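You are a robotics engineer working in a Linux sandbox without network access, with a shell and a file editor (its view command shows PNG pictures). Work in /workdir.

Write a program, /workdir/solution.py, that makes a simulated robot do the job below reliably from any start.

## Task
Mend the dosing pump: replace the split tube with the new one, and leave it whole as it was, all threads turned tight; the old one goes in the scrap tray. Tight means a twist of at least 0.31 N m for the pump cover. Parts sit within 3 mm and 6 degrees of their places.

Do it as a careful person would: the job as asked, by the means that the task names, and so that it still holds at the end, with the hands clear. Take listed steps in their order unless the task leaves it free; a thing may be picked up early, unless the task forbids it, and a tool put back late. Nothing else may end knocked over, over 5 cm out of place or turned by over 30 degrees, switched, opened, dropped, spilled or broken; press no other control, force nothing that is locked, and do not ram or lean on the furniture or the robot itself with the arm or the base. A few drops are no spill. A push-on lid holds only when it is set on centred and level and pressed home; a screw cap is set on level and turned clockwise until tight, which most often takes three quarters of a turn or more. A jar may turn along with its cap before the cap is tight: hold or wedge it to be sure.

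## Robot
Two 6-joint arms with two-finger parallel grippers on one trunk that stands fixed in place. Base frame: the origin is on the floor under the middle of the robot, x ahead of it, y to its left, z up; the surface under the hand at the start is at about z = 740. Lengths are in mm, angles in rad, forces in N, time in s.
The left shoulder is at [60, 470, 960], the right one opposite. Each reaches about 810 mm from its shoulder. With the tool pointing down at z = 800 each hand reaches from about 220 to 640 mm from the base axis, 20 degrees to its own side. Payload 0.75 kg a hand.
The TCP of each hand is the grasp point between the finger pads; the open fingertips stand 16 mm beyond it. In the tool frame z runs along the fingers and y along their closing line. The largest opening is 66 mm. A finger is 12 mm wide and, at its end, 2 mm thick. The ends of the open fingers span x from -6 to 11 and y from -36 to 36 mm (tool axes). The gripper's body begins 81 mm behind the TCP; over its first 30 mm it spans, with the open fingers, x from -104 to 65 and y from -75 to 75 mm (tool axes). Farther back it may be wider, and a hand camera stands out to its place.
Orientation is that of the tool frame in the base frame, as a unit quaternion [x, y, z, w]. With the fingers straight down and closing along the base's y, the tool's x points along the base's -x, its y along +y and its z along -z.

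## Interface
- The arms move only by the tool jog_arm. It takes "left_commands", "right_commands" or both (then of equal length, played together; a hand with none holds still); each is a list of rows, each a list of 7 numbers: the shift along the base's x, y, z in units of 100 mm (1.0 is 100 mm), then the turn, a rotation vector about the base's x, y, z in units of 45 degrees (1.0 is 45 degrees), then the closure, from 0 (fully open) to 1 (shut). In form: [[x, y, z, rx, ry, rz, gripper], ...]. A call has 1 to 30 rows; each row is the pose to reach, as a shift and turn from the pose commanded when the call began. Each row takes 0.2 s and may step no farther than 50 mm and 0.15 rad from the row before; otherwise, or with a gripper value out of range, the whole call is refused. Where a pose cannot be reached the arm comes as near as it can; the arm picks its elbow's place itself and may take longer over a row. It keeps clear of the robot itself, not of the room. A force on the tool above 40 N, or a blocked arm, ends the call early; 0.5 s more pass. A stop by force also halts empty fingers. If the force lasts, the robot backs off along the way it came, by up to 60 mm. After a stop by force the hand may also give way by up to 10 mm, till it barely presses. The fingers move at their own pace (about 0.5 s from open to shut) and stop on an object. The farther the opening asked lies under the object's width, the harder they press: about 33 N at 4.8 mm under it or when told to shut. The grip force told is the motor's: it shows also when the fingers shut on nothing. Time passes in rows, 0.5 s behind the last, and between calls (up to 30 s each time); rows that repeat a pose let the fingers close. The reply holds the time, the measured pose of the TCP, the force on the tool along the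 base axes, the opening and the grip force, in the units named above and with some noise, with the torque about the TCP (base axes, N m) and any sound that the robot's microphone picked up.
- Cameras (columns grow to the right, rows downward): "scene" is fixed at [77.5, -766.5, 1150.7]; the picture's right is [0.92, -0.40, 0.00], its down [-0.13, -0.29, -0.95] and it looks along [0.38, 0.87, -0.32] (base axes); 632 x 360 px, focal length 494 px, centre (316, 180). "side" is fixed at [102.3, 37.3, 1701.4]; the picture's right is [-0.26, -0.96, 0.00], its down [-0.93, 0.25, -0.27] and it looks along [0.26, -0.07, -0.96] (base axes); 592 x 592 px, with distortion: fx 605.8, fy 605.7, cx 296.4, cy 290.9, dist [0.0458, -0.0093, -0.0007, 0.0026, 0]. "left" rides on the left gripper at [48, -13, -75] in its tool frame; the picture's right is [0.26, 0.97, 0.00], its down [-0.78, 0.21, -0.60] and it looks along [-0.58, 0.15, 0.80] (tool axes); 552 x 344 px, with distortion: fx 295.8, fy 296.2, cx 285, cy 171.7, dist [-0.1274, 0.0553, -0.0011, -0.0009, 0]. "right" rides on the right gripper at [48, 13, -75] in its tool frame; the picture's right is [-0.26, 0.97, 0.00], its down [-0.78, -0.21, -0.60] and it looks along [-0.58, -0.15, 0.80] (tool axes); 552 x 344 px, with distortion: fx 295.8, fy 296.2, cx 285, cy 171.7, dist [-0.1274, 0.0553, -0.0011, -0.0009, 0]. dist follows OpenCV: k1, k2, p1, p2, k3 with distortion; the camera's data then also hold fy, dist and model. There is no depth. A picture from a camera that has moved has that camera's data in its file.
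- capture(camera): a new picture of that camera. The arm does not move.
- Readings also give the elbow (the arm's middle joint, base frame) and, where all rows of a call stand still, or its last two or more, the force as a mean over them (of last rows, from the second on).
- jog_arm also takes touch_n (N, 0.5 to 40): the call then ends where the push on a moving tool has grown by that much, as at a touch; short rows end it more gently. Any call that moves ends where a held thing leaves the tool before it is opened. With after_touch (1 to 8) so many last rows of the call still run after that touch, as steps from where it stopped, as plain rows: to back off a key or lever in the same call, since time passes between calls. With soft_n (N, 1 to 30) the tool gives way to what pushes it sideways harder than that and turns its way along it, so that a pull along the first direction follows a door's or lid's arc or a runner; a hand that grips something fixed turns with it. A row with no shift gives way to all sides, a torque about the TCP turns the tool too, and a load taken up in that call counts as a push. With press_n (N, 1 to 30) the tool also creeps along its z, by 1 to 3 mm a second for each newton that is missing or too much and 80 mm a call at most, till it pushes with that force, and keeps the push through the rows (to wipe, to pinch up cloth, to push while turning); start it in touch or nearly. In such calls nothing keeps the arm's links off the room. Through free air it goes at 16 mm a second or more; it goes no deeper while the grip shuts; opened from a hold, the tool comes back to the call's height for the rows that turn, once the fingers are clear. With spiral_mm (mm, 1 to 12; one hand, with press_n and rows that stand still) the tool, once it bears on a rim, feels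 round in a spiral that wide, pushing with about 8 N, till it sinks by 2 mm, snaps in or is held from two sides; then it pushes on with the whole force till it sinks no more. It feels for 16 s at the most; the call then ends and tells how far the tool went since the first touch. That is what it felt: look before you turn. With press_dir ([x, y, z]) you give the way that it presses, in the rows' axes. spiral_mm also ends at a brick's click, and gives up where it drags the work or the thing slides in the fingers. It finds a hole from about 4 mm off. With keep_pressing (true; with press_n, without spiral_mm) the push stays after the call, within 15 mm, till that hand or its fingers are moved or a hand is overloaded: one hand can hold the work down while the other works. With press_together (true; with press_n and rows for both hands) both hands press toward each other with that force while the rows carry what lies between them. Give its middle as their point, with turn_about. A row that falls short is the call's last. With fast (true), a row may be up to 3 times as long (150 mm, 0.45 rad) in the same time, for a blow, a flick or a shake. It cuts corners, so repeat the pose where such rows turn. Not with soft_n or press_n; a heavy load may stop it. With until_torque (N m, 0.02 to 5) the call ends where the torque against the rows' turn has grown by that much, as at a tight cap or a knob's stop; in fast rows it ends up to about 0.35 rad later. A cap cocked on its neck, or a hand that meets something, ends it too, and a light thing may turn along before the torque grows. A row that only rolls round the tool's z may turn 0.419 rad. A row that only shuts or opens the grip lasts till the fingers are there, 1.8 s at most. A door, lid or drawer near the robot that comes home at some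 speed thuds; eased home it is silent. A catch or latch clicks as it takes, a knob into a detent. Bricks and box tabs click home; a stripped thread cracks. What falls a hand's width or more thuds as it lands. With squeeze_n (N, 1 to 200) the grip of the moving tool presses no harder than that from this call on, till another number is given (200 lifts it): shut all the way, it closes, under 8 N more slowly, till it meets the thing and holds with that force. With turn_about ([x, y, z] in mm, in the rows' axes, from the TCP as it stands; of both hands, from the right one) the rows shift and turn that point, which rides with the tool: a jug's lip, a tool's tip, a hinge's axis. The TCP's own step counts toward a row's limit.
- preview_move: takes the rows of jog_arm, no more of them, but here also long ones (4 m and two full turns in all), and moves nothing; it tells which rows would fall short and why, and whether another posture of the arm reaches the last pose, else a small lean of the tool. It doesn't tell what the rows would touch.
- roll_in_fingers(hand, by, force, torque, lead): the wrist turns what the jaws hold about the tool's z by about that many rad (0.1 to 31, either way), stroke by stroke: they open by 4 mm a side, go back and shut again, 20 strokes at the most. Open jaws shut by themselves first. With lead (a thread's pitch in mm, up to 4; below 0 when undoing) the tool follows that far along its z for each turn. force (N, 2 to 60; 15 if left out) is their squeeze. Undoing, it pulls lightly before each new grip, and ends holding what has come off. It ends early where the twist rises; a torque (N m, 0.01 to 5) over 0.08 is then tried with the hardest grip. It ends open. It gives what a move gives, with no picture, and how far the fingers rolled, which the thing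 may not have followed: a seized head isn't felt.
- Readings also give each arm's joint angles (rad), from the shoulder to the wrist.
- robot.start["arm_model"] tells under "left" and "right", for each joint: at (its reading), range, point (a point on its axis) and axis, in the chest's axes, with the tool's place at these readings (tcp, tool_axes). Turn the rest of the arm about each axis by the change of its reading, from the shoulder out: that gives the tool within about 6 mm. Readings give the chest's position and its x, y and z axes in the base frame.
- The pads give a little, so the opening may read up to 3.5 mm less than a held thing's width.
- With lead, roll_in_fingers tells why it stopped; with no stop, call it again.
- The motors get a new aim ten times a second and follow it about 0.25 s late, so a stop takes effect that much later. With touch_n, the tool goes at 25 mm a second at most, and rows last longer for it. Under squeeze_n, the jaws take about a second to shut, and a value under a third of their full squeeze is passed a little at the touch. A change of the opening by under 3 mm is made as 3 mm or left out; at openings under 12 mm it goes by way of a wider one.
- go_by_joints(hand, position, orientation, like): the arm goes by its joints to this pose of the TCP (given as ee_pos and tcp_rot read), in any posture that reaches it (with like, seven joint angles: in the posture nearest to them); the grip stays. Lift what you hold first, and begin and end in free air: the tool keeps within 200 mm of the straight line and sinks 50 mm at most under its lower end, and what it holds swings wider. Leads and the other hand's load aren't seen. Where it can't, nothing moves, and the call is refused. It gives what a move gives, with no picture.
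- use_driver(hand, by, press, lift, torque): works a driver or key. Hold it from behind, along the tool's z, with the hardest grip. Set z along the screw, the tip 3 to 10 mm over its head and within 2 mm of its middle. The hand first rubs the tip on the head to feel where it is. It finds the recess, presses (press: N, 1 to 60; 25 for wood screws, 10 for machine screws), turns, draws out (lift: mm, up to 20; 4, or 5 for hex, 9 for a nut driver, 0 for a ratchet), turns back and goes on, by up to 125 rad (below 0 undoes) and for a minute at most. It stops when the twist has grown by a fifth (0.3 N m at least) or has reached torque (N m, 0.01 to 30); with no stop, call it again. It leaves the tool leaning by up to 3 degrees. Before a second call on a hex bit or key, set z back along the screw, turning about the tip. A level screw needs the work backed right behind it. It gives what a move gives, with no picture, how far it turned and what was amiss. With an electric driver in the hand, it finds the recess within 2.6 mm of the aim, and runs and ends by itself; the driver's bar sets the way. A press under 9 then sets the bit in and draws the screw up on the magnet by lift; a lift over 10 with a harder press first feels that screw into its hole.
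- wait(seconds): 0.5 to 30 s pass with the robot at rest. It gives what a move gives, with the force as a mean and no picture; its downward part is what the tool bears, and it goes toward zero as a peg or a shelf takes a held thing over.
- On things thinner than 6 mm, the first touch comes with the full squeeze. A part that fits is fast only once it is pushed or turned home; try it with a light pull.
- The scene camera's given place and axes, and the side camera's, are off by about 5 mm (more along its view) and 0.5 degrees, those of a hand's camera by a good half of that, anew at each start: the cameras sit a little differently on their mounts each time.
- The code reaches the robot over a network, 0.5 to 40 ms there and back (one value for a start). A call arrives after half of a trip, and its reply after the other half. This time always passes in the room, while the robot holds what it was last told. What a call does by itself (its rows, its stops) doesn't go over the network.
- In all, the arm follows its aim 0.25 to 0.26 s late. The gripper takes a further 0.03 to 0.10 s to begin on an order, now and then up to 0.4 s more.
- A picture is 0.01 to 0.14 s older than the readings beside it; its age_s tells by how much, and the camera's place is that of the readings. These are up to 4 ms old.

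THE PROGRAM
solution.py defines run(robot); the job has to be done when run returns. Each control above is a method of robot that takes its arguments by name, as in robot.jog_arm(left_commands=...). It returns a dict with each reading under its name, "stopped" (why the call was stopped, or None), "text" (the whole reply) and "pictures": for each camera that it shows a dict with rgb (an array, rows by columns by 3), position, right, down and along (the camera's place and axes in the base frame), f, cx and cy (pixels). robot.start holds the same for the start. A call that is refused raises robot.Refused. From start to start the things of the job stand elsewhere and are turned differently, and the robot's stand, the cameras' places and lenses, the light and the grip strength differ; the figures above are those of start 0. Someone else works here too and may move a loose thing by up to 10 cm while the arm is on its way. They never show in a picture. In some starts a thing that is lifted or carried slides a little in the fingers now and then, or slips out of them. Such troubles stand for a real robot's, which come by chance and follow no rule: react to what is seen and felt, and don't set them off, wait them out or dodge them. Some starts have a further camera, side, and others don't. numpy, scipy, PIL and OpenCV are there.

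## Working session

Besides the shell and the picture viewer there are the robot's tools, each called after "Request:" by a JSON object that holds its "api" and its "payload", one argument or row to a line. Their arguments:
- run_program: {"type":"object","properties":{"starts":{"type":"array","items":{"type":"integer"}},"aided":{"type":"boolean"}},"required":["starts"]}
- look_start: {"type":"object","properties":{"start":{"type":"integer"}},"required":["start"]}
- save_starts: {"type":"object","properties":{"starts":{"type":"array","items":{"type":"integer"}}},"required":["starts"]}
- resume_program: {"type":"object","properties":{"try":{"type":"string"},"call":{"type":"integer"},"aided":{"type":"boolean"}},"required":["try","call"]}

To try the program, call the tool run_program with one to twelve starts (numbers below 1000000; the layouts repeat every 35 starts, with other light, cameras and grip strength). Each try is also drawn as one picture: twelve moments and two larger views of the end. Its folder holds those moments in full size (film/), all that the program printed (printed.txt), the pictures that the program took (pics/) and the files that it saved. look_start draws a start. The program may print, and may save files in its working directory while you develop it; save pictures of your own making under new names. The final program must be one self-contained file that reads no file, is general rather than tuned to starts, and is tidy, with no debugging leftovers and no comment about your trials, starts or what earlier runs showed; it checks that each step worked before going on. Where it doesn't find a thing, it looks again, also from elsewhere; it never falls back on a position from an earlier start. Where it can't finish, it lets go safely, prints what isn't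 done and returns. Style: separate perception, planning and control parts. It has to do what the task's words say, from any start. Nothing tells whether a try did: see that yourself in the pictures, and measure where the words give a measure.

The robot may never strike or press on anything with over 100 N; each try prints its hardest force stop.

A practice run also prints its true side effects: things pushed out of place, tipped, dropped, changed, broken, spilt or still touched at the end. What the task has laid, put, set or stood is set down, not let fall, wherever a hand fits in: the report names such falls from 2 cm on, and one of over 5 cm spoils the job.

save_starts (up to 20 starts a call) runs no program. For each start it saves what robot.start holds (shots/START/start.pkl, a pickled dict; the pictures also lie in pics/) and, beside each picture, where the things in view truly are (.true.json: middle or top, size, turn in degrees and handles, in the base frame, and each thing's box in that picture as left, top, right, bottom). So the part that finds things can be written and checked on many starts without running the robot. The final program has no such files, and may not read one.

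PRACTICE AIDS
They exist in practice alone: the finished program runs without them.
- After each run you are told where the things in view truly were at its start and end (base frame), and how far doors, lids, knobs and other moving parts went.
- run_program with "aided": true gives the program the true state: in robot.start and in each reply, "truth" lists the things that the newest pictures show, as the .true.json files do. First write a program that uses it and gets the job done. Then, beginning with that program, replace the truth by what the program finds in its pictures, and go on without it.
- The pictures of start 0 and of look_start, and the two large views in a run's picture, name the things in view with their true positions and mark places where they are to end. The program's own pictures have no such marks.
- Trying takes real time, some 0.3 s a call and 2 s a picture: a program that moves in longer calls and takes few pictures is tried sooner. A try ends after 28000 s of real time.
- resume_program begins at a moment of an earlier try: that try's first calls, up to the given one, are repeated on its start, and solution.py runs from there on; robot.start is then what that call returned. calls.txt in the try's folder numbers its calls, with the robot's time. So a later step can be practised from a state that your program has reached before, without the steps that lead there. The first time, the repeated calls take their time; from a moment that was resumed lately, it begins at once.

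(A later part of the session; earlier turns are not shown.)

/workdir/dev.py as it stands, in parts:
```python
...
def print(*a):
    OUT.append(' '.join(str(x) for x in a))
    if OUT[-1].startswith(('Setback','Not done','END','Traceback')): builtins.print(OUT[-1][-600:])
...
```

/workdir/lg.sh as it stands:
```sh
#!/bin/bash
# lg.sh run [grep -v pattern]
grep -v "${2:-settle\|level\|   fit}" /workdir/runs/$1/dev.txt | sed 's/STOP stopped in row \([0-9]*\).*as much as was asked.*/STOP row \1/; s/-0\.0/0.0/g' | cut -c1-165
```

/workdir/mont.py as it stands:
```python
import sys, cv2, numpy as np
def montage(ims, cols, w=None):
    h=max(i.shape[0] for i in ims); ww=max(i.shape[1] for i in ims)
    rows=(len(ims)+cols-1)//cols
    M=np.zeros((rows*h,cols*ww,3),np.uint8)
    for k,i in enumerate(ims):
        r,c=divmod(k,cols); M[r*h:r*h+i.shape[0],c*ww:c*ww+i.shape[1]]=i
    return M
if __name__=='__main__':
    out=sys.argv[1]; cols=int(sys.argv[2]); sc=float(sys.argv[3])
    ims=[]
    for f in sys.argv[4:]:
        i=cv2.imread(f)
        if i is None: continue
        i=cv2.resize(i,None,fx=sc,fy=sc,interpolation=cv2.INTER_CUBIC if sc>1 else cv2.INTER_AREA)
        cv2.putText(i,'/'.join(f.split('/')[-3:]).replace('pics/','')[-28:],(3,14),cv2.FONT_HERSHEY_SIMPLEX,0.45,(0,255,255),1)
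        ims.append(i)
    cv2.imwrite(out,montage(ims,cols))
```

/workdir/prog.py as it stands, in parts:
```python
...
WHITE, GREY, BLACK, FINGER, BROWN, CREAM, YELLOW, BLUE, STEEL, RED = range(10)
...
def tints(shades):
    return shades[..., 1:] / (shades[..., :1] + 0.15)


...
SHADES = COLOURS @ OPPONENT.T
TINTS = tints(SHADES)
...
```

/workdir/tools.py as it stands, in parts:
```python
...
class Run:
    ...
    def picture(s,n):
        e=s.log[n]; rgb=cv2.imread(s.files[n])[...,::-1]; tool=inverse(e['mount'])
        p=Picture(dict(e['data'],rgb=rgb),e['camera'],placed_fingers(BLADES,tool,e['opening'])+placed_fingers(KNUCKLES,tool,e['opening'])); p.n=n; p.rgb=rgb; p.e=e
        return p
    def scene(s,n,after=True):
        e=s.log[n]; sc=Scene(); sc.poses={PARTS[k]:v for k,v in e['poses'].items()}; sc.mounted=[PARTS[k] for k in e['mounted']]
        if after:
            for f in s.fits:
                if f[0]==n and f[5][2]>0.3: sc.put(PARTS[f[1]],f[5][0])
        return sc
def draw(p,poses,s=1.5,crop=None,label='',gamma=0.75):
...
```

Request:
{"api": "run_program", "payload": {
  "starts": [26,20,7,8,9,10,11,12],
  "aided": true
}}

```text
start 26: the program ran to its end; ended at 485 s after 371 calls; force stops 0; side effects: none; picture: runs/025_start26/film.png
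truly, at the start (base frame, mm): dosing pump middle [369.0, 68.0, 789.0], turned -79.0 degrees; new tube middle [353.0, 235.0, 760.0], turned -87.0 degrees; pump rotor middle [384.0, 71.0, 825.0], turned -79.0 degrees; pump cover middle [384.0, 71.0, 849.0], turned -79.0 degrees; split tube middle [357.0, 66.0, 822.0], turned -79.0 degrees; scrap tray top [400.0, -92.0, 749.0], turned -87.0 degrees; service tray middle [402.0, 56.0, 748.0], turned -87.0 degrees; scrap tray middle [400.0, -92.0, 760.0], turned -87.0 degrees; pump leaflet middle [691.0, 158.0, 873.0], turned -85.0 degrees; blue coupling middle [361.0, -341.0, 748.0], turned 0.0 degrees; red coupling middle [447.0, -331.0, 748.0], turned 0.0 degrees
truly, at the end (base frame, mm): dosing pump middle [371.0, 69.0, 789.0], turned -76.0 degrees; new tube middle [359.0, 66.0, 822.0], turned -75.0 degrees; pump rotor middle [385.0, 73.0, 825.0], turned -76.0 degrees; pump cover middle [385.0, 73.0, 850.0], turned -70.0 degrees; split tube middle [399.0, -95.0, 764.0], turned -87.0 degrees; scrap tray top [401.0, -93.0, 749.0], turned -87.0 degrees; blue coupling middle [361.0, -341.0, 748.0], turned 0.0 degrees; red coupling middle [318.0, -451.0, 748.0], turned 0.0 degrees; black plug middle [275.0, -483.0, 748.0], turned 180.0 degrees; red coupling middle [447.0, -331.0, 748.0], turned 0.0 degrees; blue coupling middle [404.0, -501.0, 748.0], turned 0.0 degrees; detergent pack middle [564.0, -355.0, 822.0], turned -90.0 degrees; rinse aid pack middle [564.0, -456.0, 822.0], turned -90.0 degrees; blue hose middle [362.0, -575.0, 744.0]; red hose middle [447.0, -565.0, 744.0]; scrap tray middle [401.0, -93.0, 760.0], turned -87.0 degrees
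Setback: the rotor does not go into its place.
END 371 calls 485.4 s; cpu 25 new tubeT(-0 -0 0|t0 y1) rotorT(-0 -0 0|t0 y0)

start 20: the program ran to its end; ended at 484 s after 318 calls; force stops 0; side effects: none; picture: runs/025_start20/film.png
truly, at the start (base frame, mm): dosing pump middle [369.0, -96.0, 789.0], turned -95.0 degrees; new tube middle [343.0, 39.0, 760.0], turned -92.0 degrees; pump rotor middle [384.0, -97.0, 825.0], turned -95.0 degrees; pump cover middle [384.0, -97.0, 849.0], turned -95.0 degrees; split tube middle [357.0, -95.0, 822.0], turned -95.0 degrees; scrap tray top [387.0, -271.0, 749.0], turned -92.0 degrees; scrap tray middle [387.0, -271.0, 760.0], turned -92.0 degrees; service tray middle [403.0, -124.0, 748.0], turned -92.0 degrees; red coupling middle [447.0, -481.0, 748.0], turned 0.0 degrees; detergent pack middle [564.0, -505.0, 822.0], turned -90.0 degrees; blue coupling middle [361.0, -491.0, 748.0], turned 0.0 degrees; pump leaflet middle [705.0, -90.0, 873.0], turned -98.0 degrees; rinse aid pack middle [564.0, -606.0, 822.0], turned -90.0 degrees; red coupling middle [318.0, -601.0, 748.0], turned 0.0 degrees
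truly, at the end (base frame, mm): dosing pump middle [371.0, -98.0, 789.0], turned -99.0 degrees; new tube middle [360.0, -96.0, 822.0], turned -100.0 degrees; pump rotor middle [386.0, -100.0, 825.0], turned -97.0 degrees; pump cover middle [386.0, -100.0, 850.0], turned 80.0 degrees; split tube middle [383.0, -274.0, 764.0], turned -94.0 degrees; scrap tray top [388.0, -271.0, 749.0], turned -92.0 degrees; scrap tray middle [388.0, -271.0, 760.0], turned -92.0 degrees; blue coupling middle [361.0, -491.0, 748.0], turned 0.0 degrees; red coupling middle [447.0, -481.0, 748.0], turned 0.0 degrees; detergent pack middle [564.0, -505.0, 822.0], turned -90.0 degrees; service tray middle [404.0, -123.0, 748.0], turned -92.0 degrees; red coupling middle [318.0, -601.0, 748.0], turned 0.0 degrees; black plug middle [275.0, -633.0, 748.0], turned 180.0 degrees; rinse aid pack middle [564.0, -606.0, 822.0], turned -90.0 degrees; blue coupling middle [404.0, -651.0, 748.0], turned 0.0 degrees
END 318 calls 483.9 s; cpu 29 new tubeT(-1 1 0|t0 y-1) rotorT(-0 -1 0|t0 y1)

start 7: the program ran to its end; ended at 419 s after 277 calls; force stops 0; side effects: none; picture: runs/025_start7/film.png
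truly, at the start (base frame, mm): dosing pump middle [373.0, 54.0, 789.0], turned -99.0 degrees; new tube middle [480.0, 198.0, 760.0], turned -107.0 degrees; pump rotor middle [388.0, 51.0, 825.0], turned -99.0 degrees; pump cover middle [388.0, 51.0, 849.0], turned -99.0 degrees; split tube middle [361.0, 55.0, 822.0], turned -99.0 degrees; scrap tray top [393.0, -106.0, 749.0], turned -93.0 degrees; scrap tray middle [393.0, -106.0, 760.0], turned -93.0 degrees; service tray middle [410.0, 41.0, 748.0], turned -93.0 degrees; blue coupling middle [361.0, -341.0, 748.0], turned 0.0 degrees; red coupling middle [447.0, -331.0, 748.0], turned 0.0 degrees
truly, at the end (base frame, mm): dosing pump middle [374.0, 53.0, 789.0], turned -99.0 degrees; new tube middle [363.0, 54.0, 822.0], turned -98.0 degrees; pump rotor middle [388.0, 51.0, 825.0], turned 82.0 degrees; pump cover middle [388.0, 50.0, 850.0], turned 85.0 degrees; split tube middle [393.0, -107.0, 764.0], turned -93.0 degrees; scrap tray top [394.0, -107.0, 749.0], turned -93.0 degrees; blue coupling middle [361.0, -341.0, 748.0], turned 0.0 degrees; red coupling middle [318.0, -451.0, 748.0], turned 0.0 degrees; black plug middle [275.0, -483.0, 748.0], turned -180.0 degrees; red coupling middle [447.0, -331.0, 748.0], turned 0.0 degrees; blue coupling middle [404.0, -501.0, 748.0], turned 0.0 degrees; detergent pack middle [565.0, -354.0, 822.0], turned -90.0 degrees; rinse aid pack middle [565.0, -455.0, 822.0], turned -90.0 degrees; blue hose middle [362.0, -575.0, 744.0]; scrap tray middle [394.0, -107.0, 760.0], turned -93.0 degrees; red hose middle [447.0, -565.0, 744.0]
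END 277 calls 419.2 s; cpu 24 new tubeT(1 1 0|t0 y0) rotorT(-0 0 0|t0 y-180)

start 8: the program ran to its end; ended at 440 s after 280 calls; force stops 0; side effects: none; picture: runs/025_start8/film.png
truly, at the start (base frame, mm): dosing pump middle [453.0, 47.0, 789.0], turned -85.0 degrees; new tube middle [346.0, 170.0, 760.0], turned -90.0 degrees; pump rotor middle [468.0, 48.0, 825.0], turned -85.0 degrees; pump cover middle [468.0, 48.0, 849.0], turned -85.0 degrees; split tube middle [440.0, 46.0, 822.0], turned -85.0 degrees; scrap tray top [403.0, -138.0, 749.0], turned -90.0 degrees; scrap tray middle [403.0, -138.0, 760.0], turned -90.0 degrees; service tray middle [413.0, 10.0, 748.0], turned -90.0 degrees; blue coupling middle [361.0, -391.0, 748.0], turned 0.0 degrees; red coupling middle [447.0, -381.0, 748.0], turned 0.0 degrees; detergent pack middle [564.0, -404.0, 822.0], turned -90.0 degrees; pump leaflet middle [733.0, 19.0, 873.0], turned -93.0 degrees
truly, at the end (base frame, mm): dosing pump middle [453.0, 47.0, 789.0], turned -85.0 degrees; new tube middle [442.0, 45.0, 822.0], turned -85.0 degrees; pump rotor middle [305.0, 420.0, 758.0], turned 73.0 degrees; pump cover middle [312.0, 314.0, 763.0], turned 180.0 degrees; split tube middle [403.0, -143.0, 764.0], turned -90.0 degrees; scrap tray top [404.0, -139.0, 749.0], turned -90.0 degrees; blue coupling middle [361.0, -391.0, 748.0], turned 0.0 degrees; red coupling middle [318.0, -501.0, 748.0], turned 0.0 degrees; red coupling middle [447.0, -381.0, 748.0], turned 0.0 degrees; black plug middle [275.0, -533.0, 748.0], turned 180.0 degrees; detergent pack middle [564.0, -404.0, 822.0], turned -90.0 degrees; blue coupling middle [404.0, -551.0, 748.0], turned 0.0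 degrees; scrap tray middle [404.0, -139.0, 760.0], turned -90.0 degrees; rinse aid pack middle [564.0, -505.0, 822.0], turned -90.0 degrees; blue hose middle [362.0, -625.0, 744.0]; red hose middle [447.0, -615.0, 744.0]
Setback: the rotor does not stay in view.
Setback: the rotor does not stay in view.
Setback: the rotor does not stay in view.
Setback: the rotor does not stay in view.
Not done: fit the rotor.
Not done: screw the cover on tight.
END 280 calls 440.2 s; cpu 33 new tubeT(1 1 0|t0 y0) rotorT(-384 -130 -67|t0 y158)

start 9: the program ran to its end; ended at 427 s after 302 calls; force stops 0; side effects: none; picture: runs/025_start9/film.png
truly, at the start (base frame, mm): dosing pump middle [409.0, 60.0, 789.0], turned -87.0 degrees; new tube middle [377.0, 191.0, 760.0], turned -87.0 degrees; pump rotor middle [424.0, 61.0, 825.0], turned -87.0 degrees; pump cover middle [424.0, 61.0, 849.0], turned -87.0 degrees; split tube middle [397.0, 59.0, 822.0], turned -87.0 degrees; scrap tray top [448.0, -114.0, 749.0], turned -87.0 degrees; scrap tray middle [448.0, -114.0, 760.0], turned -87.0 degrees; service tray middle [451.0, 34.0, 748.0], turned -87.0 degrees; blue coupling middle [411.0, -341.0, 748.0], turned 0.0 degrees; red coupling middle [497.0, -331.0, 748.0], turned 0.0 degrees; detergent pack middle [615.0, -354.0, 822.0], turned -90.0 degrees; red coupling middle [368.0, -451.0, 748.0], turned 0.0 degrees
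truly, at the end (base frame, mm): dosing pump middle [411.0, 58.0, 789.0], turned -87.0 degrees; new tube middle [400.0, 57.0, 822.0], turned -86.0 degrees; pump rotor middle [426.0, 59.0, 825.0], turned -86.0 degrees; pump cover middle [426.0, 59.0, 850.0], turned -82.0 degrees; split tube middle [445.0, -115.0, 764.0], turned -87.0 degrees; scrap tray top [449.0, -116.0, 749.0], turned -87.0 degrees; blue coupling middle [411.0, -341.0, 748.0], turned 0.0 degrees; red coupling middle [368.0, -451.0, 748.0], turned 0.0 degrees; black plug middle [325.0, -483.0, 748.0], turned -180.0 degrees; red coupling middle [497.0, -331.0, 748.0], turned 0.0 degrees; blue coupling middle [454.0, -501.0, 748.0], turned 0.0 degrees; detergent pack middle [615.0, -354.0, 822.0], turned -90.0 degrees; blue hose middle [412.0, -575.0, 744.0]; rinse aid pack middle [615.0, -455.0, 822.0], turned -90.0 degrees; scrap tray middle [449.0, -116.0, 760.0], turned -87.0 degrees; red hose middle [497.0, -565.0, 744.0]
END 302 calls 427.3 s; cpu 18 new tubeT(-0 1 0|t0 y1) rotorT(-0 0 0|t0 y1)

start 10: the program ran to its end; ended at 482 s after 236 calls; force stops 0; side effects: none; picture: runs/025_start10/film.png
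truly, at the start (base frame, mm): dosing pump middle [429.0, 49.0, 789.0], turned -90.0 degrees; new tube middle [347.0, 204.0, 760.0], turned -89.0 degrees; pump rotor middle [444.0, 49.0, 825.0], turned -90.0 degrees; pump cover middle [444.0, 49.0, 849.0], turned -90.0 degrees; split tube middle [416.0, 50.0, 822.0], turned -90.0 degrees; scrap tray top [411.0, -103.0, 749.0], turned -89.0 degrees; scrap tray middle [411.0, -103.0, 760.0], turned -89.0 degrees; service tray middle [417.0, 46.0, 748.0], turned -89.0 degrees; blue coupling middle [361.0, -391.0, 748.0], turned 0.0 degrees; red coupling middle [447.0, -381.0, 748.0], turned 0.0 degrees; pump leaflet middle [715.0, 43.0, 873.0], turned -81.0 degrees; detergent pack middle [564.0, -404.0, 822.0], turned -90.0 degrees
truly, at the end (base frame, mm): dosing pump middle [429.0, 49.0, 789.0], turned -90.0 degrees; new tube middle [347.0, 204.0, 760.0], turned -89.0 degrees; pump rotor middle [426.0, 340.0, 758.0], turned 67.0 degrees; pump cover middle [320.0, 352.0, 763.0], turned -180.0 degrees; split tube middle [419.0, 50.0, 833.0], turned -90.0 degrees; scrap tray top [411.0, -103.0, 749.0], turned -89.0 degrees; blue coupling middle [361.0, -391.0, 748.0], turned 0.0 degrees; red coupling middle [447.0, -381.0, 748.0], turned 0.0 degrees; red coupling middle [318.0, -501.0, 748.0], turned 0.0 degrees; detergent pack middle [564.0, -404.0, 822.0], turned -90.0 degrees; black plug middle [275.0, -533.0, 748.0], turned 180.0 degrees; blue coupling middle [404.0, -551.0, 748.0], turned 0.0 degrees; rinse aid pack middle [564.0, -505.0, 822.0], turned -90.0 degrees; scrap tray middle [411.0, -103.0, 760.0], turned -89.0 degrees; blue hose middle [362.0, -625.0, 744.0]; red hose middle [447.0, -615.0,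 744.0]
Setback: the split tube does not stay in view.
Setback: the split tube does not stay in view.
Setback: the split tube does not stay in view.
Setback: the split tube does not stay in view.
Not done: put the split tube in the scrap tray.
Not done: fit the new tube.
Not done: fit the rotor.
Not done: screw the cover on tight.
END 236 calls 481.7 s; cpu 34 new tubeT(-155 -70 -62|t0 y1) rotorT(-291 -18 -67|t0 y157)

start 11: the program ran to its end; ended at 462 s after 283 calls; force stops 0; side effects: none; picture: runs/025_start11/film.png
truly, at the start (base frame, mm): dosing pump middle [351.0, 3.0, 789.0], turned -86.0 degrees; new tube middle [323.0, 123.0, 760.0], turned -88.0 degrees; pump rotor middle [366.0, 4.0, 825.0], turned -86.0 degrees; pump cover middle [366.0, 4.0, 849.0], turned -86.0 degrees; split tube middle [339.0, 2.0, 822.0], turned -86.0 degrees; scrap tray top [391.0, -183.0, 749.0], turned -88.0 degrees; scrap tray middle [391.0, -183.0, 760.0], turned -88.0 degrees; service tray middle [396.0, -35.0, 748.0], turned -88.0 degrees; pump leaflet middle [716.0, 111.0, 873.0], turned -103.0 degrees; blue coupling middle [361.0, -391.0, 748.0], turned 0.0 degrees; red coupling middle [447.0, -381.0, 748.0], turned 0.0 degrees; detergent pack middle [565.0, -404.0, 822.0], turned -90.0 degrees
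truly, at the end (base frame, mm): dosing pump middle [352.0, 3.0, 789.0], turned -85.0 degrees; new tube middle [340.0, 1.0, 822.0], turned -84.0 degrees; pump rotor middle [288.0, 381.0, 758.0], turned 111.0 degrees; pump cover middle [308.0, 273.0, 763.0], turned -90.0 degrees; split tube middle [392.0, -188.0, 764.0], turned -88.0 degrees; scrap tray top [392.0, -183.0, 749.0], turned -88.0 degrees; blue coupling middle [361.0, -391.0, 748.0], turned 0.0 degrees; red coupling middle [447.0, -381.0, 748.0], turned 0.0 degrees; red coupling middle [318.0, -501.0, 748.0], turned 0.0 degrees; scrap tray middle [392.0, -183.0, 760.0], turned -88.0 degrees; detergent pack middle [565.0, -404.0, 822.0], turned -90.0 degrees; black plug middle [275.0, -533.0, 748.0], turned -180.0 degrees; blue coupling middle [404.0, -551.0, 748.0], turned 0.0 degrees; rinse aid pack middle [565.0, -505.0, 822.0], turned -90.0 degrees; blue hose middle [362.0, -625.0, 744.0]; red hose middle [447.0, -615.0, 744.0]
Setback: the rotor does not stay in view.
Setback: the rotor does not stay in view.
Setback: the rotor does not stay in view.
Setback: the rotor does not stay in view.
Not done: fit the rotor.
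Not done: screw the cover on tight.
END 283 calls 462.1 s; cpu 44 new tubeT(0 -0 0|t0 y1) rotorT(-382 -46 -67|t0 y-164)

start 12: the program ran to its end; ended at 572 s after 417 calls; force stops 0; side effects: none; picture: runs/025_start12/film.png
truly, at the start (base frame, mm): dosing pump middle [424.0, -17.0, 789.0], turned -104.0 degrees; new tube middle [399.0, 127.0, 760.0], turned -94.0 degrees; pump rotor middle [438.0, -21.0, 825.0], turned -104.0 degrees; pump cover middle [438.0, -21.0, 849.0], turned -104.0 degrees; split tube middle [412.0, -14.0, 822.0], turned -104.0 degrees; scrap tray top [432.0, -184.0, 749.0], turned -94.0 degrees; service tray middle [454.0, -37.0, 748.0], turned -94.0 degrees; scrap tray middle [432.0, -184.0, 760.0], turned -94.0 degrees; pump leaflet middle [735.0, 44.0, 873.0], turned -92.0 degrees
truly, at the end (base frame, mm): dosing pump middle [426.0, -16.0, 789.0], turned -105.0 degrees; new tube middle [416.0, -13.0, 822.0], turned -105.0 degrees; pump rotor middle [440.0, -20.0, 825.0], turned -102.0 degrees; pump cover middle [440.0, -20.0, 850.0], turned -106.0 degrees; split tube middle [433.0, -183.0, 764.0], turned -95.0 degrees; scrap tray top [433.0, -183.0, 749.0], turned -94.0 degrees; blue coupling middle [411.0, -441.0, 748.0], turned 0.0 degrees; scrap tray middle [433.0, -183.0, 760.0], turned -94.0 degrees; red coupling middle [368.0, -551.0, 748.0], turned 0.0 degrees; red coupling middle [497.0, -431.0, 748.0], turned 0.0 degrees; black plug middle [325.0, -583.0, 748.0], turned 180.0 degrees; detergent pack middle [614.0, -454.0, 822.0], turned -90.0 degrees; blue coupling middle [454.0, -601.0, 748.0], turned 0.0 degrees; rinse aid pack middle [614.0, -555.0, 822.0], turned -90.0 degrees
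END 417 calls 571.8 s; cpu 27 new tubeT(-0 2 0|t0 y0) rotorT(0 -0 0|t0 y3)
```

```bash
cd /workdir && ./lg.sh 025_start8 "settle\|level" | sed -n '/fit the new tube/,$p' | head -40; echo; ./lg.sh 025_start11 "settle\|level" | sed -n '/fit the new tube/,$p' | head -24; echo;  ./lg.sh 025_start10 "settle\|level" | sed -n '/take the cover off/,$p' | head -60
```

```text
Done: fit the new tube.
   plan rotor left (0.0 0.0 37.0|-6.2 -19.0 162.0) half [290, 560]
   fit173 pump 0.83/621 c0.70 (482.9 60.8 806.5|0.4 -0.7 -85.3) T(467.9 48.3 807|t0 y-85)
   plan rotor left (0.0 0.0 37.0|-6.2 -19.0 162.0)  [290, 559]
   anywhere176 rotor 0.94/129 c0.06 (307.4 425.9 741.2|-1.8 0.4 71.6) 0.93/129 c0.06 (307.5 426.4 740.7|0.0 0.0 71.3) T(305 420 740|t0 y73)
   fit176 rotor 0.92/129 c0.06 0.93/128 c0.07 0.93/129 c0.06 NOT SEEN T(305 420 740|t0 y73)
   fit179 rotor 0.91/64 c0.37 0.89/64 c0.37 (305.0 424.3 743.3|0.0 0.0 -105.2) T(305 420 740|t0 y73)
   anywhere182 rotor 0.93/124 c0.06 (307.7 425.8 741.5|-1.2 -0.6 72.2) 0.93/124 c0.06 (307.7 425.8 741.5|-1.2 -0.5 71.9) T(305 420 740|t0 y73)
   fit182 rotor 0.93/122 c0.06 0.91/122 c0.06 0.93/122 c0.06 NOT SEEN T(305 420 740|t0 y73)
   fit185 rotor 0.89/64 c0.39 0.89/64 c0.39 (304.7 423.9 743.7|0.0 0.0 -105.1) T(305 420 740|t0 y73)
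   anywhere188 rotor 0.94/122 c0.06 (308.0 425.6 741.7|-2.0 -0.1 72.1) 0.94/122 c0.06 (308.0 425.6 741.7|-1.9 -0.2 71.7) T(305 420 740|t0 y73)
   fit188 rotor 0.91/123 c0.06 0.93/121 c0.06 0.92/123 c0.06 NOT SEEN T(305 420 740|t0 y73)
   fit191 rotor 0.89/64 c0.40 0.88/65 c0.39 (305.3 423.9 744.3|0.0 0.0 -105.1) T(305 420 740|t0 y73)
   anywhere194 rotor 0.93/122 c0.06 (307.9 426.2 741.1|0.0 0.0 72.2) 0.93/122 c0.06 (307.8 426.2 741.1|0.0 0.0 -107.5) T(305 420 740|t0 y73)
   fit194 rotor 0.93/122 c0.06 0.93/121 c0.05 0.93/122 c0.06 NOT SEEN T(305 420 740|t0 y73)
   fit197 rotor 0.86/66 c0.38 0.86/66 c0.38 (305.0 423.9 743.9|0.0 0.0 -104.9) T(305 420 740|t0 y73)
Setback: the rotor does not stay in view.
   plan rotor left (0.0 0.0 37.0|-6.2 -19.0 162.0)  [282, 559]
   fit200 pump 0.84/644 c0.72 (479.2 59.2 806.5|0.2 -0.4 -85.3) T(467.9 48.3 807|t0 y-85)
   plan rotor left (0.0 0.0 37.0|-6.2 -19.0 162.0)  [282, 557]
   anywhere203 rotor 0.93/123 c0.05 (306.9 423.7 742.2|-2.0 0.4 -108.1) 0.93/122 c0.05 (306.9 423.6 742.2|-2.2 0.3 71.4) T(305 420 740|t0 y73)
   fit203 rotor 0.90/124 c0.05 0.92/122 c0.05 0.91/124 c0.06 NOT SEEN T(305 420 740|t0 y73)
   fit206 rotor 0.86/66 c0.38 0.86/66 c0.38 (301.3 422.8 742.5|0.0 0.0 -104.7) T(305 420 740|t0 y73)
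   anywhere209 rotor 0.94/121 c0.06 (306.9 423.5 742.0|-2.3 0.2 -108.2) 0.94/120 c0.05 (306.8 423.5 742.1|-2.5 0.2 -108.1) T(305 420 740|t0 y73)
   fit209 rotor 0.92/123 c0.06 0.93/121 c0.06 0.92/123 c0.05 NOT SEEN T(305 420 740|t0 y73)
   fit212 rotor 0.86/66 c0.39 0.86/66 c0.38 (301.7 422.5 742.2|0.0 0.0 -104.8) T(305 420 740|t0 y73)
   anywhere215 rotor 0.94/125 c0.06 (306.8 423.7 742.1|-1.7 0.2 -107.7) 0.94/125 c0.06 (306.8 423.7 742.1|-1.7 0.2 -107.9) T(305 420 740|t0 y73)
   fit215 rotor 0.92/125 c0.06 0.91/126 c0.06 0.90/125 c0.06 NOT SEEN T(305 420 740|t0 y73)
   fit218 rotor 0.86/66 c0.38 0.86/66 c0.38 (301.2 422.6 742.4|0.0 0.0 -104.7) T(305 420 740|t0 y73)
   anywhere221 rotor 0.94/124 c0.05 (306.4 423.4 742.2|-1.9 0.1 71.9) 0.94/124 c0.05 (306.5 423.4 742.2|-1.9 0.0 71.7) T(305 420 740|t0 y73)
   fit221 rotor 0.91/124 c0.05 0.90/126 c0.05 0.91/124 c0.05 NOT SEEN T(305 420 740|t0 y73)
   fit224 rotor 0.87/67 c0.37 0.88/66 c0.37 (301.4 422.3 742.5|0.0 0.0 -104.6) T(305 420 740|t0 y73)
Setback: the rotor does not stay in view.
   plan rotor left (0.0 0.0 37.0|-6.2 -19.0 162.0)  [278, 557]
   fit227 pump 0.83/643 c0.71 (476.7 58.4 807.5|-0.1 0.1 -85.5) T(467.9 48.3 807|t0 y-85)
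   plan rotor left (0.0 0.0 37.0|-6.2 -19.0 162.0)  [278, 558]
   anywhere230 rotor 0.93/124 c0.05 (307.2 424.4 741.6|-1.6 0.1 -108.1) 0.93/124 c0.05 (307.3 424.4 741.6|-1.5 0.0 -107.4) T(305 420 740|t0 y73)
   fit230 rotor 0.90/125 c0.05 0.92/123 c0.05 0.91/125 c0.05 NOT SEEN T(305 420 740|t0 y73)
   fit233 rotor 0.89/63 c0.39 0.89/64 c0.39 (302.9 422.8 742.6|0.0 0.0 -107.5) T(305 420 740|t0 y73)
   anywhere236 rotor 0.94/121 c0.05 (306.9 424.2 741.7|-2.1 0.1 72.2) 0.94/121 c0.05 (306.9 424.2 741.7|-2.1 0.2 72.2) T(305 420 740|t0 y73)

Done: fit the new tube.
   plan rotor left (0.0 0.0 37.0|6.2 -19.0 -162.0)  [313, 502]
   fit172 pump 0.90/594 c0.51 (367.5 -4.5 807.9|0.0 0.1 -86.4) T(366.9 4.3 807|t0 y-85)
   plan rotor left (0.0 0.0 37.0|6.2 -19.0 -162.0)  [313, 503]
   anywhere176 rotor 0.94/132 c0.05 (293.4 375.4 741.6|-1.8 0.6 110.6) 0.92/132 c0.06 (293.5 375.8 741.6|0.0 0.0 -69.5) T(288 381 740|t0 y111)
   fit176 rotor 0.92/132 c0.05 0.92/132 c0.05 0.91/132 c0.05 NOT SEEN T(288 381 740|t0 y111)
   anywhere179 rotor 0.92/72 c0.21 (291.2 373.2 745.2|0.0 0.0 -72.2) 0.92/72 c0.21 (291.2 373.2 745.2|0.0 0.0 -72.2) T(288 381 740|t0 y111)
   fit179 rotor 0.90/72 c0.20 0.89/72 c0.21 0.88/72 c0.21 (291.3 373.2 744.8|0.0 0.0 108.7) T(288 381 740|t0 y111)
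   anywhere182 rotor 0.94/127 c0.06 (293.5 375.5 741.4|0.0 0.0 -71.3) 0.94/127 c0.06 (293.5 375.5 741.4|0.0 0.0 -71.6) T(288 381 740|t0 y111)
   fit182 rotor 0.94/127 c0.06 0.93/127 c0.06 0.92/127 c0.06 NOT SEEN T(288 381 740|t0 y111)
   anywhere185 rotor 0.93/72 c0.22 (290.4 373.2 746.5|0.5 1.4 -69.1) 0.93/72 c0.23 (290.4 373.2 746.6|0.1 1.4 -69.1) T(288 381 740|t0 y111)
   fit185 rotor 0.92/72 c0.22 0.92/72 c0.22 0.88/72 c0.22 (291.2 373.2 745.3|0.0 0.0 108.4) T(288 381 740|t0 y111)
   anywhere188 rotor 0.94/127 c0.05 (293.5 375.8 741.6|0.0 0.0 -71.9) 0.92/128 c0.05 (293.3 375.5 741.8|-1.4 0.9 108.4) T(288 381 740|t0 y111)
   fit188 rotor 0.94/127 c0.06 0.93/127 c0.06 0.92/127 c0.05 NOT SEEN T(288 381 740|t0 y111)
   anywhere191 rotor 0.92/72 c0.22 (291.3 373.2 745.9|0.2 0.8 -71.9) 0.90/72 c0.22 (291.2 373.3 745.9|0.6 1.0 110.8) T(288 381 740|t0 y111)
   fit191 rotor 0.89/72 c0.22 0.90/72 c0.22 0.89/72 c0.22 (291.7 373.2 745.3|0.0 0.0 108.2) T(288 381 740|t0 y111)
   anywhere194 rotor 0.93/127 c0.05 (293.4 375.3 741.8|-1.6 0.9 110.8) 0.93/127 c0.05 (293.4 375.3 741.8|-1.6 0.8 -72.0) T(288 381 740|t0 y111)
   fit194 rotor 0.91/127 c0.05 0.91/127 c0.05 0.92/127 c0.05 NOT SEEN T(288 381 740|t0 y111)
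   anywhere197 rotor 0.93/72 c0.21 (291.6 373.1 745.3|0.0 0.0 -71.9) 0.92/72 c0.21 (291.6 373.1 745.4|0.0 0.0 -71.7) T(288 381 740|t0 y111)
   fit197 rotor 0.92/72 c0.21 0.90/72 c0.21 0.90/72 c0.21 (291.6 373.1 745.3|0.0 0.0 110.8) T(288 381 740|t0 y111)
Setback: the rotor does not stay in view.
   plan rotor left (0.0 0.0 37.0|6.2 -19.0 -162.0)  [312, 503]
   fit200 pump 0.91/605 c0.50 (368.3 -4.5 807.1|0.0 0.0 -86.4) T(366.9 4.3 807|t0 y-85)
   plan rotor left (0.0 0.0 37.0|6.2 -19.0 -162.0)  [312, 503]

Done: take the cover off.
   spot [432. 339.] room 63
   plan rotor left (0.0 0.0 37.0|1.5 -4.8 -162.0)  [554]
   fit86 pump 0.77/675 c0.58 (432.6 45.5 806.6|0.4 0.2 -90.9) T(444 49 807|t0 y-90)
   fit86 rotor 0.91/120 c0.64 0.92/124 c0.64 (433.8 43.4 808.4|0.0 0.0 -88.5) T(444 50 807|t0 y-90)
   fit89 rotor 0.86/144 c0.56 (434.3 43.2 807.8|0.0 -0.1 -91.3) T(444 50 807|t0 y-90)
[94] close_on l (433.9 45.5 843.0|-4.3 -1.3 106.8) s557 F -6 7 -1 M 0.08 0.06 0.03 tw0.02 w 20.4
   fit100 rotor 0.88/134 c0.50 (436.9 42.2 832.3|-3.6 -8.2 -93.3) T(444 50 832|t9 y-95)
      hung 0.93/176 c0.59 (1.2 3.7 25.4|9.6 -2.5 -5.2)
      hung 0.48/115 c0.43 (0.8 0.1 2.1|-0.2 0.5 -7.2)
   hangs True rotor (1.2 3.4 25.6|8.3 -3.4 -2.4) T(-1 0 25|t9 y-5) tube T(-1 -0 20|t10 y-5)
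[104] TEXT ['left hand out of reach, approached as far as the arm can: row 9 (row 9: joint 6 at its end (1 is at the shoulder); short by 1.0 mm and 0.087 rad)']
   fit106 rotor 0.89/139 c0.53 (432.9 41.8 829.6|-6.7 -11.2 -94.3) T(439 51 829|t12 y-95)
      hung 0.31/186 c0.32 (2.2 -1.0 22.9|11.8 -6.0 -1.3)
      hung 0.55/156 c0.51 (-0.7 1.1 1.5|1.1 1.4 -0.5)
   hangs False rotor (1.7 -0.6 22.9|11.3 -6.6 -3.4) T(-2 -5 22|t12 y-5) tube T(-1 2 11|t13 y0)
   spot [426. 333.] room 57
   fit112 rotor 0.89/145 c0.56 (423.9 334.6 790.1|0.4 0.0 66.0) T(430 339 790|t1 y66)
[115] STOP stopped in row 5 (left hand): the force on the tool changed 
[115] lower l (420.0 337.8 776.2|-5.2 1.1 -89.8) s381 F -2 1 1 M -0.19 -0.16 0.06 tw0.08 w 20.6
Done: take the rotor out.
   plan split tube right (0.0 -71.8 26.0|0.0 15.0 0.0)  [556, 447]
   anywhere121 split tube T(446.1 50 818|t13 y-90)
   fit121 split tube 0.23/251 c0.33 0.09/256 c0.24 NOT SEEN T(446.1 50 818|t13 y-90)
   fit126 split tube 0.64/170 c0.57 0.87/199 c0.67 (437.8 45.7 824.2|1.1 -12.8 -91.0) T(446.1 50 818|t13 y-90)
   anywhere129 split tube T(446.1 50 818|t13 y-90)
   fit129 split tube 0.24/230 c0.40 0.30/293 c0.49 NOT SEEN T(446.1 50 818|t13 y-90)
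   fit133 split tube 0.64/209 c0.57 0.88/211 c0.69 (438.4 45.6 824.3|1.0 -13.0 -91.0) T(446.1 50 818|t13 y-90)
   anywhere136 split tube T(446.1 50 818|t13 y-90)
   fit136 split tube 0.22/245 c0.42 0.31/310 c0.44 NOT SEEN T(446.1 50 818|t13 y-90)
   fit140 split tube 0.61/208 c0.56 0.87/196 c0.69 (438.1 45.6 824.4|1.0 -12.9 -91.2) T(446.1 50 818|t13 y-90)
   anywhere143 split tube T(446.1 50 818|t13 y-90)
   fit143 split tube 0.25/229 c0.37 0.36/287 c0.48 NOT SEEN T(446.1 50 818|t13 y-90)
   fit147 split tube 0.61/207 c0.56 0.87/201 c0.67 (438.1 45.7 824.3|1.1 -13.0 -91.1) T(446.1 50 818|t13 y-90)
Setback: the split tube does not stay in view.
   plan split tube right (0.0 -71.8 26.0|0.0 15.0 0.0)  [532, 447]
   anywhere151 split tube T(446.1 50 818|t13 y-90)
   fit151 split tube 0.24/225 c0.40 0.26/275 c0.47 NOT SEEN T(446.1 50 818|t13 y-90)
   fit155 split tube 0.62/218 c0.56 0.88/205 c0.65 (438.1 45.5 824.5|1.4 -13.0 -91.2) T(446.1 50 818|t13 y-90)
   anywhere158 split tube T(446.1 50 818|t13 y-90)
   fit158 split tube 0.27/223 c0.39 0.37/287 c0.44 NOT SEEN T(446.1 50 818|t13 y-90)
   fit162 split tube 0.63/204 c0.54 0.87/202 c0.61 (437.5 45.6 825.2|0.9 -12.6 -90.8) T(446.1 50 818|t13 y-90)
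   anywhere165 split tube T(446.1 50 818|t13 y-90)
   fit165 split tube 0.31/228 c0.36 0.30/291 c0.48 NOT SEEN T(446.1 50 818|t13 y-90)
   fit169 split tube 0.62/201 c0.56 0.94/204 c0.68 (439.0 46.2 823.4|1.4 -13.4 -91.3) T(446.1 50 818|t13 y-90)
   anywhere172 split tube T(446.1 50 818|t13 y-90)
   fit172 split tube 0.27/230 c0.41 0.29/282 c0.47 NOT SEEN T(446.1 50 818|t13 y-90)
   fit176 split tube 0.59/217 c0.54 0.87/214 c0.66 (438.2 45.5 824.9|1.2 -12.8 -91.0) T(446.1 50 818|t13 y-90)
Setback: the split tube does not stay in view.
   plan split tube right (0.0 -71.8 26.0|0.0 15.0 0.0)  [532, 447]
   anywhere180 split tube T(446.1 50 818|t13 y-90)
   fit180 split tube 0.24/242 c0.40 0.32/275 c0.45 NOT SEEN T(446.1 50 818|t13 y-90)
   fit184 split tube 0.61/209 c0.55 0.87/192 c0.69 (438.5 45.6 823.8|1.3 -13.2 -90.9) T(446.1 50 818|t13 y-90)
   anywhere187 split tube T(446.1 50 818|t13 y-90)
   fit187 split tube 0.26/232 c0.41 0.29/265 c0.46 NOT SEEN T(446.1 50 818|t13 y-90)
   fit191 split tube 0.65/207 c0.54 0.87/194 c0.64 (438.0 45.6 824.9|0.7 -12.8 -90.9) T(446.1 50 818|t13 y-90)
   anywhere194 split tube T(446.1 50 818|t13 y-90)
   fit194 split tube 0.31/227 c0.34 0.30/278 c0.48 NOT SEEN T(446.1 50 818|t13 y-90)
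   fit198 split tube 0.61/209 c0.56 0.86/200 c0.68 (438.5 45.8 824.5|0.6 -13.2 -91.0) T(446.1 50 818|t13 y-90)
   anywhere201 split tube T(446.1 50 818|t13 y-90)
```

```bash
cd /workdir && sed -n 1,200p tools.py | head -120; python3 tools.py 2 1 raw 025_start8:176,179 025_start11:176,179 025_start10:121,126
```

```text
import pickle,sys,glob,os,cv2,numpy as np
from prog import *
from mont import montage
np.set_printoptions(suppress=True,precision=2,linewidth=200)
PARTS={p.name:p for p in (PACK,PUMP,SCRAP_TRAY,OLD_TUBE,NEW_TUBE,ROTOR,COVER)}
NAMES={PUMP:'dosing pump',SCRAP_TRAY:'scrap tray',OLD_TUBE:'split tube',NEW_TUBE:'new tube',ROTOR:'pump rotor',COVER:'pump cover'}
def true_pose(part,T):
    t=T.get(NAMES[part])
    if not t: return None
    dz,dy={PUMP:(18,15),SCRAP_TRAY:(-15,0),OLD_TUBE:(-15,27.1),NEW_TUBE:(-15,27.1),ROTOR:(-18,0),COVER:(-42.5,0)}[part]
    return upright(np.add(t['centre'],(0,0,dz)),np.radians(t['yaw']))@pose((0,dy,0))
def say(m):
    l,y=lean_and_yaw(m); return '(%.1f %.1f %.1f|%.1f %.1f %.1f)'%(*m[:3,3],*np.degrees([l[0],l[1],y]))
class Run:
    def __init__(s,name):
        s.dir=glob.glob(f'runs/{name}')[0]; d=pickle.load(open(s.dir+'/log.pkl','rb')); s.log={e['n']:e for e in d['log']}; s.fits=d['fits']; s.moves=d['moves']; s.name=s.dir[5:]
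        s.files=dict(zip(s.log,sorted((f for f in glob.glob(s.dir+'/pics/*.png') if '/000_' not in f),key=lambda f:int(os.path.basename(f).split('_')[0]))))
    def picture(s,n):
        e=s.log[n]; rgb=cv2.imread(s.files[n])[...,::-1]; tool=inverse(e['mount'])
        p=Picture(dict(e['data'],rgb=rgb),e['camera'],placed_fingers(BLADES,tool,e['opening'])+placed_fingers(KNUCKLES,tool,e['opening'])); p.n=n; p.rgb=rgb; p.e=e
        return p
    def scene(s,n,after=True):
        e=s.log[n]; sc=Scene(); sc.poses={PARTS[k]:v for k,v in e['poses'].items()}; sc.mounted=[PARTS[k] for k in e['mounted']]
        if after:
            for f in s.fits:
                if f[0]==n and f[5][2]>0.3: sc.put(PARTS[f[1]],f[5][0])
        return sc
def draw(p,poses,s=1.5,crop=None,label='',gamma=0.75):
    rgb=p.shades@np.linalg.inv(OPPONENT).T
    im=cv2.resize(np.clip((np.clip(rgb,0,2)*0.85)**gamma*255,0,255).astype(np.uint8)[...,::-1],None,fx=s,fy=s,interpolation=cv2.INTER_CUBIC)
    bodies=[(k.shape,inverse(p.camera)@m) for k,m in poses.items()]
    for b in bodies:
        o=visible_outline(p,[b],[q for q in bodies if q is not b]+p.fingers)
        for q in (p.pixels(flat(o.points))+0.5)*s-0.5: cv2.circle(im,tuple(int(v) for v in np.round(q*16)),14,(0,255,0),-1,cv2.LINE_AA,4)
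    if crop: x,y,w,h=[int(v*s) for v in crop]; im=im[y:y+h,x:x+w].copy()
    cv2.putText(im,label,(3,14),cv2.FONT_HERSHEY_SIMPLEX,0.5,(0,255,255),1)
    return im
if __name__=='__main__':
    # tools.py cols scale [crop=x,y,w,h] run:n,n,n ...
    cols=int(sys.argv[1]); sc=float(sys.argv[2]); ims=[]; crop=None; raw=False
    for a in sys.argv[3:]:
        if a.startswith('crop='): crop=[int(v) for v in a[5:].split(',')]; continue
        if a=='raw': raw=not raw; continue
        name,ns=a.split(':'); r=Run(name)
        for n in map(int,ns.split(',')): ims.append(draw(r.picture(n),{} if raw else r.scene(n).poses,sc,crop,f'{r.name}:{n}'))
    cv2.imwrite('v/a.png',montage(ims,cols))
```

View /workdir/v/a.png

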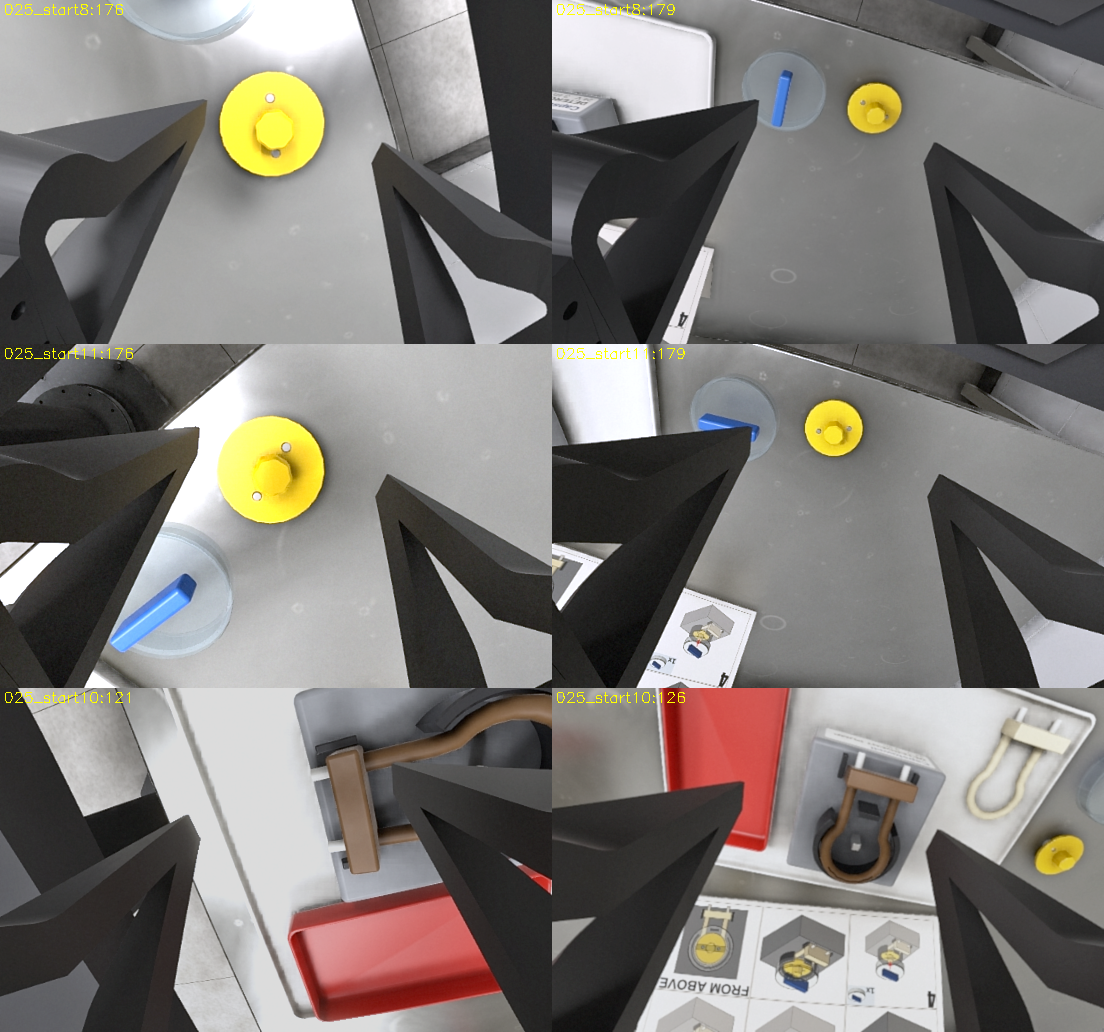

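```bash
cd /workdir && python3 - <<'E'
from tools import *
for name,ns in (('025_start8',(79,173,176,179)),('025_start11',(172,176,179)),('025_start10',(86,112,126))):
    r=Run(name)
    for n in ns:
        if n not in r.log: continue
        p=r.picture(n); sm=p.rgb.astype(float)
        t=tints(p.shades); y=(t[...,0]>0.5)&(np.abs(t[...,1])<0.5)
        fing=p.uncovered==0
        print(name,n,'p93 %.0f'%np.percentile(sm.mean(2),93),'mean %.0f'%sm.mean(),'finger',np.median(sm[fing],0),'yellow raw',np.median(sm[y],0) if y.any() else None,'shade',np.median(p.shades[y],0) if y.any() else None,'tint',np.median(t[y],0) if y.any() else None)
print(SHADES[YELLOW],TINTS[YELLOW]); print(TINTS)
r=Run('025_start10'); ims=[]
for n in (106,121,129):
    ims.append(draw(r.picture(n),r.scene(n,after=False).poses,1,None,str(n)))
cv2.imwrite('v/a.png',montage(ims,2))
E
./lg.sh 025_start10 "settle" | grep -n "level\|pump 0" | head -20
```

```text
025_start8 79 p93 190 mean 98 finger [31. 32. 31.] yellow raw None shade None tint None
025_start8 173 p93 223 mean 108 finger [31. 31. 31.] yellow raw None shade None tint None
025_start8 176 p93 158 mean 86 finger [27. 27. 26.] yellow raw [233. 203.  38.] shade [1.   1.07 0.2 ] tint [0.97 0.18]
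025_start8 179 p93 215 mean 86 finger [23. 24. 23.] yellow raw [213. 181.  27.] shade [0.66 0.78 0.16] tint [0.98 0.2 ]
025_start11 172 p93 199 mean 94 finger [25. 24. 20.] yellow raw None shade None tint None
025_start11 176 p93 117 mean 64 finger [17. 16. 12.] yellow raw [178. 143.  24.] shade [0.95 1.05 0.23] tint [0.97 0.22]
025_start11 179 p93 171 mean 69 finger [18. 17. 14.] yellow raw [196. 167.  20.] shade [0.76 0.92 0.13] tint [1.02 0.15]
025_start10 86 p93 211 mean 100 finger [32. 30. 27.] yellow raw [181. 143.  26.] shade [0.55 0.62 0.16] tint [0.89 0.23]
025_start10 112 p93 222 mean 87 finger [24. 23. 20.] yellow raw [126.  97.  16.] shade [0.36 0.41 0.12] tint [0.76 0.24]
025_start10 126 p93 218 mean 108 finger [30. 28. 26.] yellow raw [201. 167.  33.] shade [0.61 0.57 0.13] tint [0.85 0.18]
[0.6  0.49 0.12] [0.66 0.16]
[[ 0.    0.  ]
 [-0.06 -0.02]
 [-0.03 -0.01]
 [ 0.    0.  ]
 [ 0.33  0.25]
 [ 0.13  0.02]
 [ 0.66  0.16]
 [-0.71 -0.28]
 [-0.04 -0.04]
 [ 0.58  1.05]]
2:   anywhere3 pump 0.75/375 c0.50 (451.0 42.5 807.4|0.3 -2.3 -90.6) T(444 49 807|t0 y-90)
3:   fit3 pump 0.75/375 c0.50 (451.0 42.5 807.4|0.3 -2.3 -90.6) T(444 49 807|t0 y-90)
4:   fit5 pump 0.74/325 c0.54 (450.2 45.3 806.3|0.6 -2.0 -91.3) T(444 49 807|t0 y-90)
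5:   level left [ 0. -3. -1. 32. 21.  0.]
6:   fit8 pump 0.74/311 c0.50 (429.7 53.8 809.4|2.4 3.8 -89.8) T(444 49 807|t0 y-90)
7:   level right [  0.   3.   1. -79. -10.   0.]
16:   fit21 pump 0.58/492 c0.28 (437.4 42.8 806.0|0.0 -0.9 -90.9) T(444 49 807|t0 y-90)
17:   level left [ 0. -4. -1. 44. 32.  0.]
22:   anywhere41 pump 0.66/570 c0.39 (432.4 43.0 806.3|-0.1 0.3 -90.9) T(444 49 807|t0 y-90)
23:   fit41 pump 0.65/570 c0.39 0.66/570 c0.39 (432.4 43.0 806.3|-0.1 0.3 -90.9) T(444 49 807|t0 y-90)
24:   level left [ 0. -5. -1. 39. 31.  0.]
29:   anywhere57 pump 0.55/478 c0.27 (435.2 42.4 807.3|-0.7 -0.3 -90.9) T(444 49 807|t0 y-90)
30:   fit57 pump 0.55/473 c0.28 0.55/478 c0.27 (435.1 42.4 807.3|-0.7 -0.3 -90.9) T(444 49 807|t0 y-90)
31:   level left [ 0. -4.  0. 35. 42.  0.]
44:   fit86 pump 0.77/675 c0.58 (432.6 45.5 806.6|0.4 0.2 -90.9) T(444 49 807|t0 y-90)
45:   level left [ 0. -4. -0. 37. 35.  0.]
```

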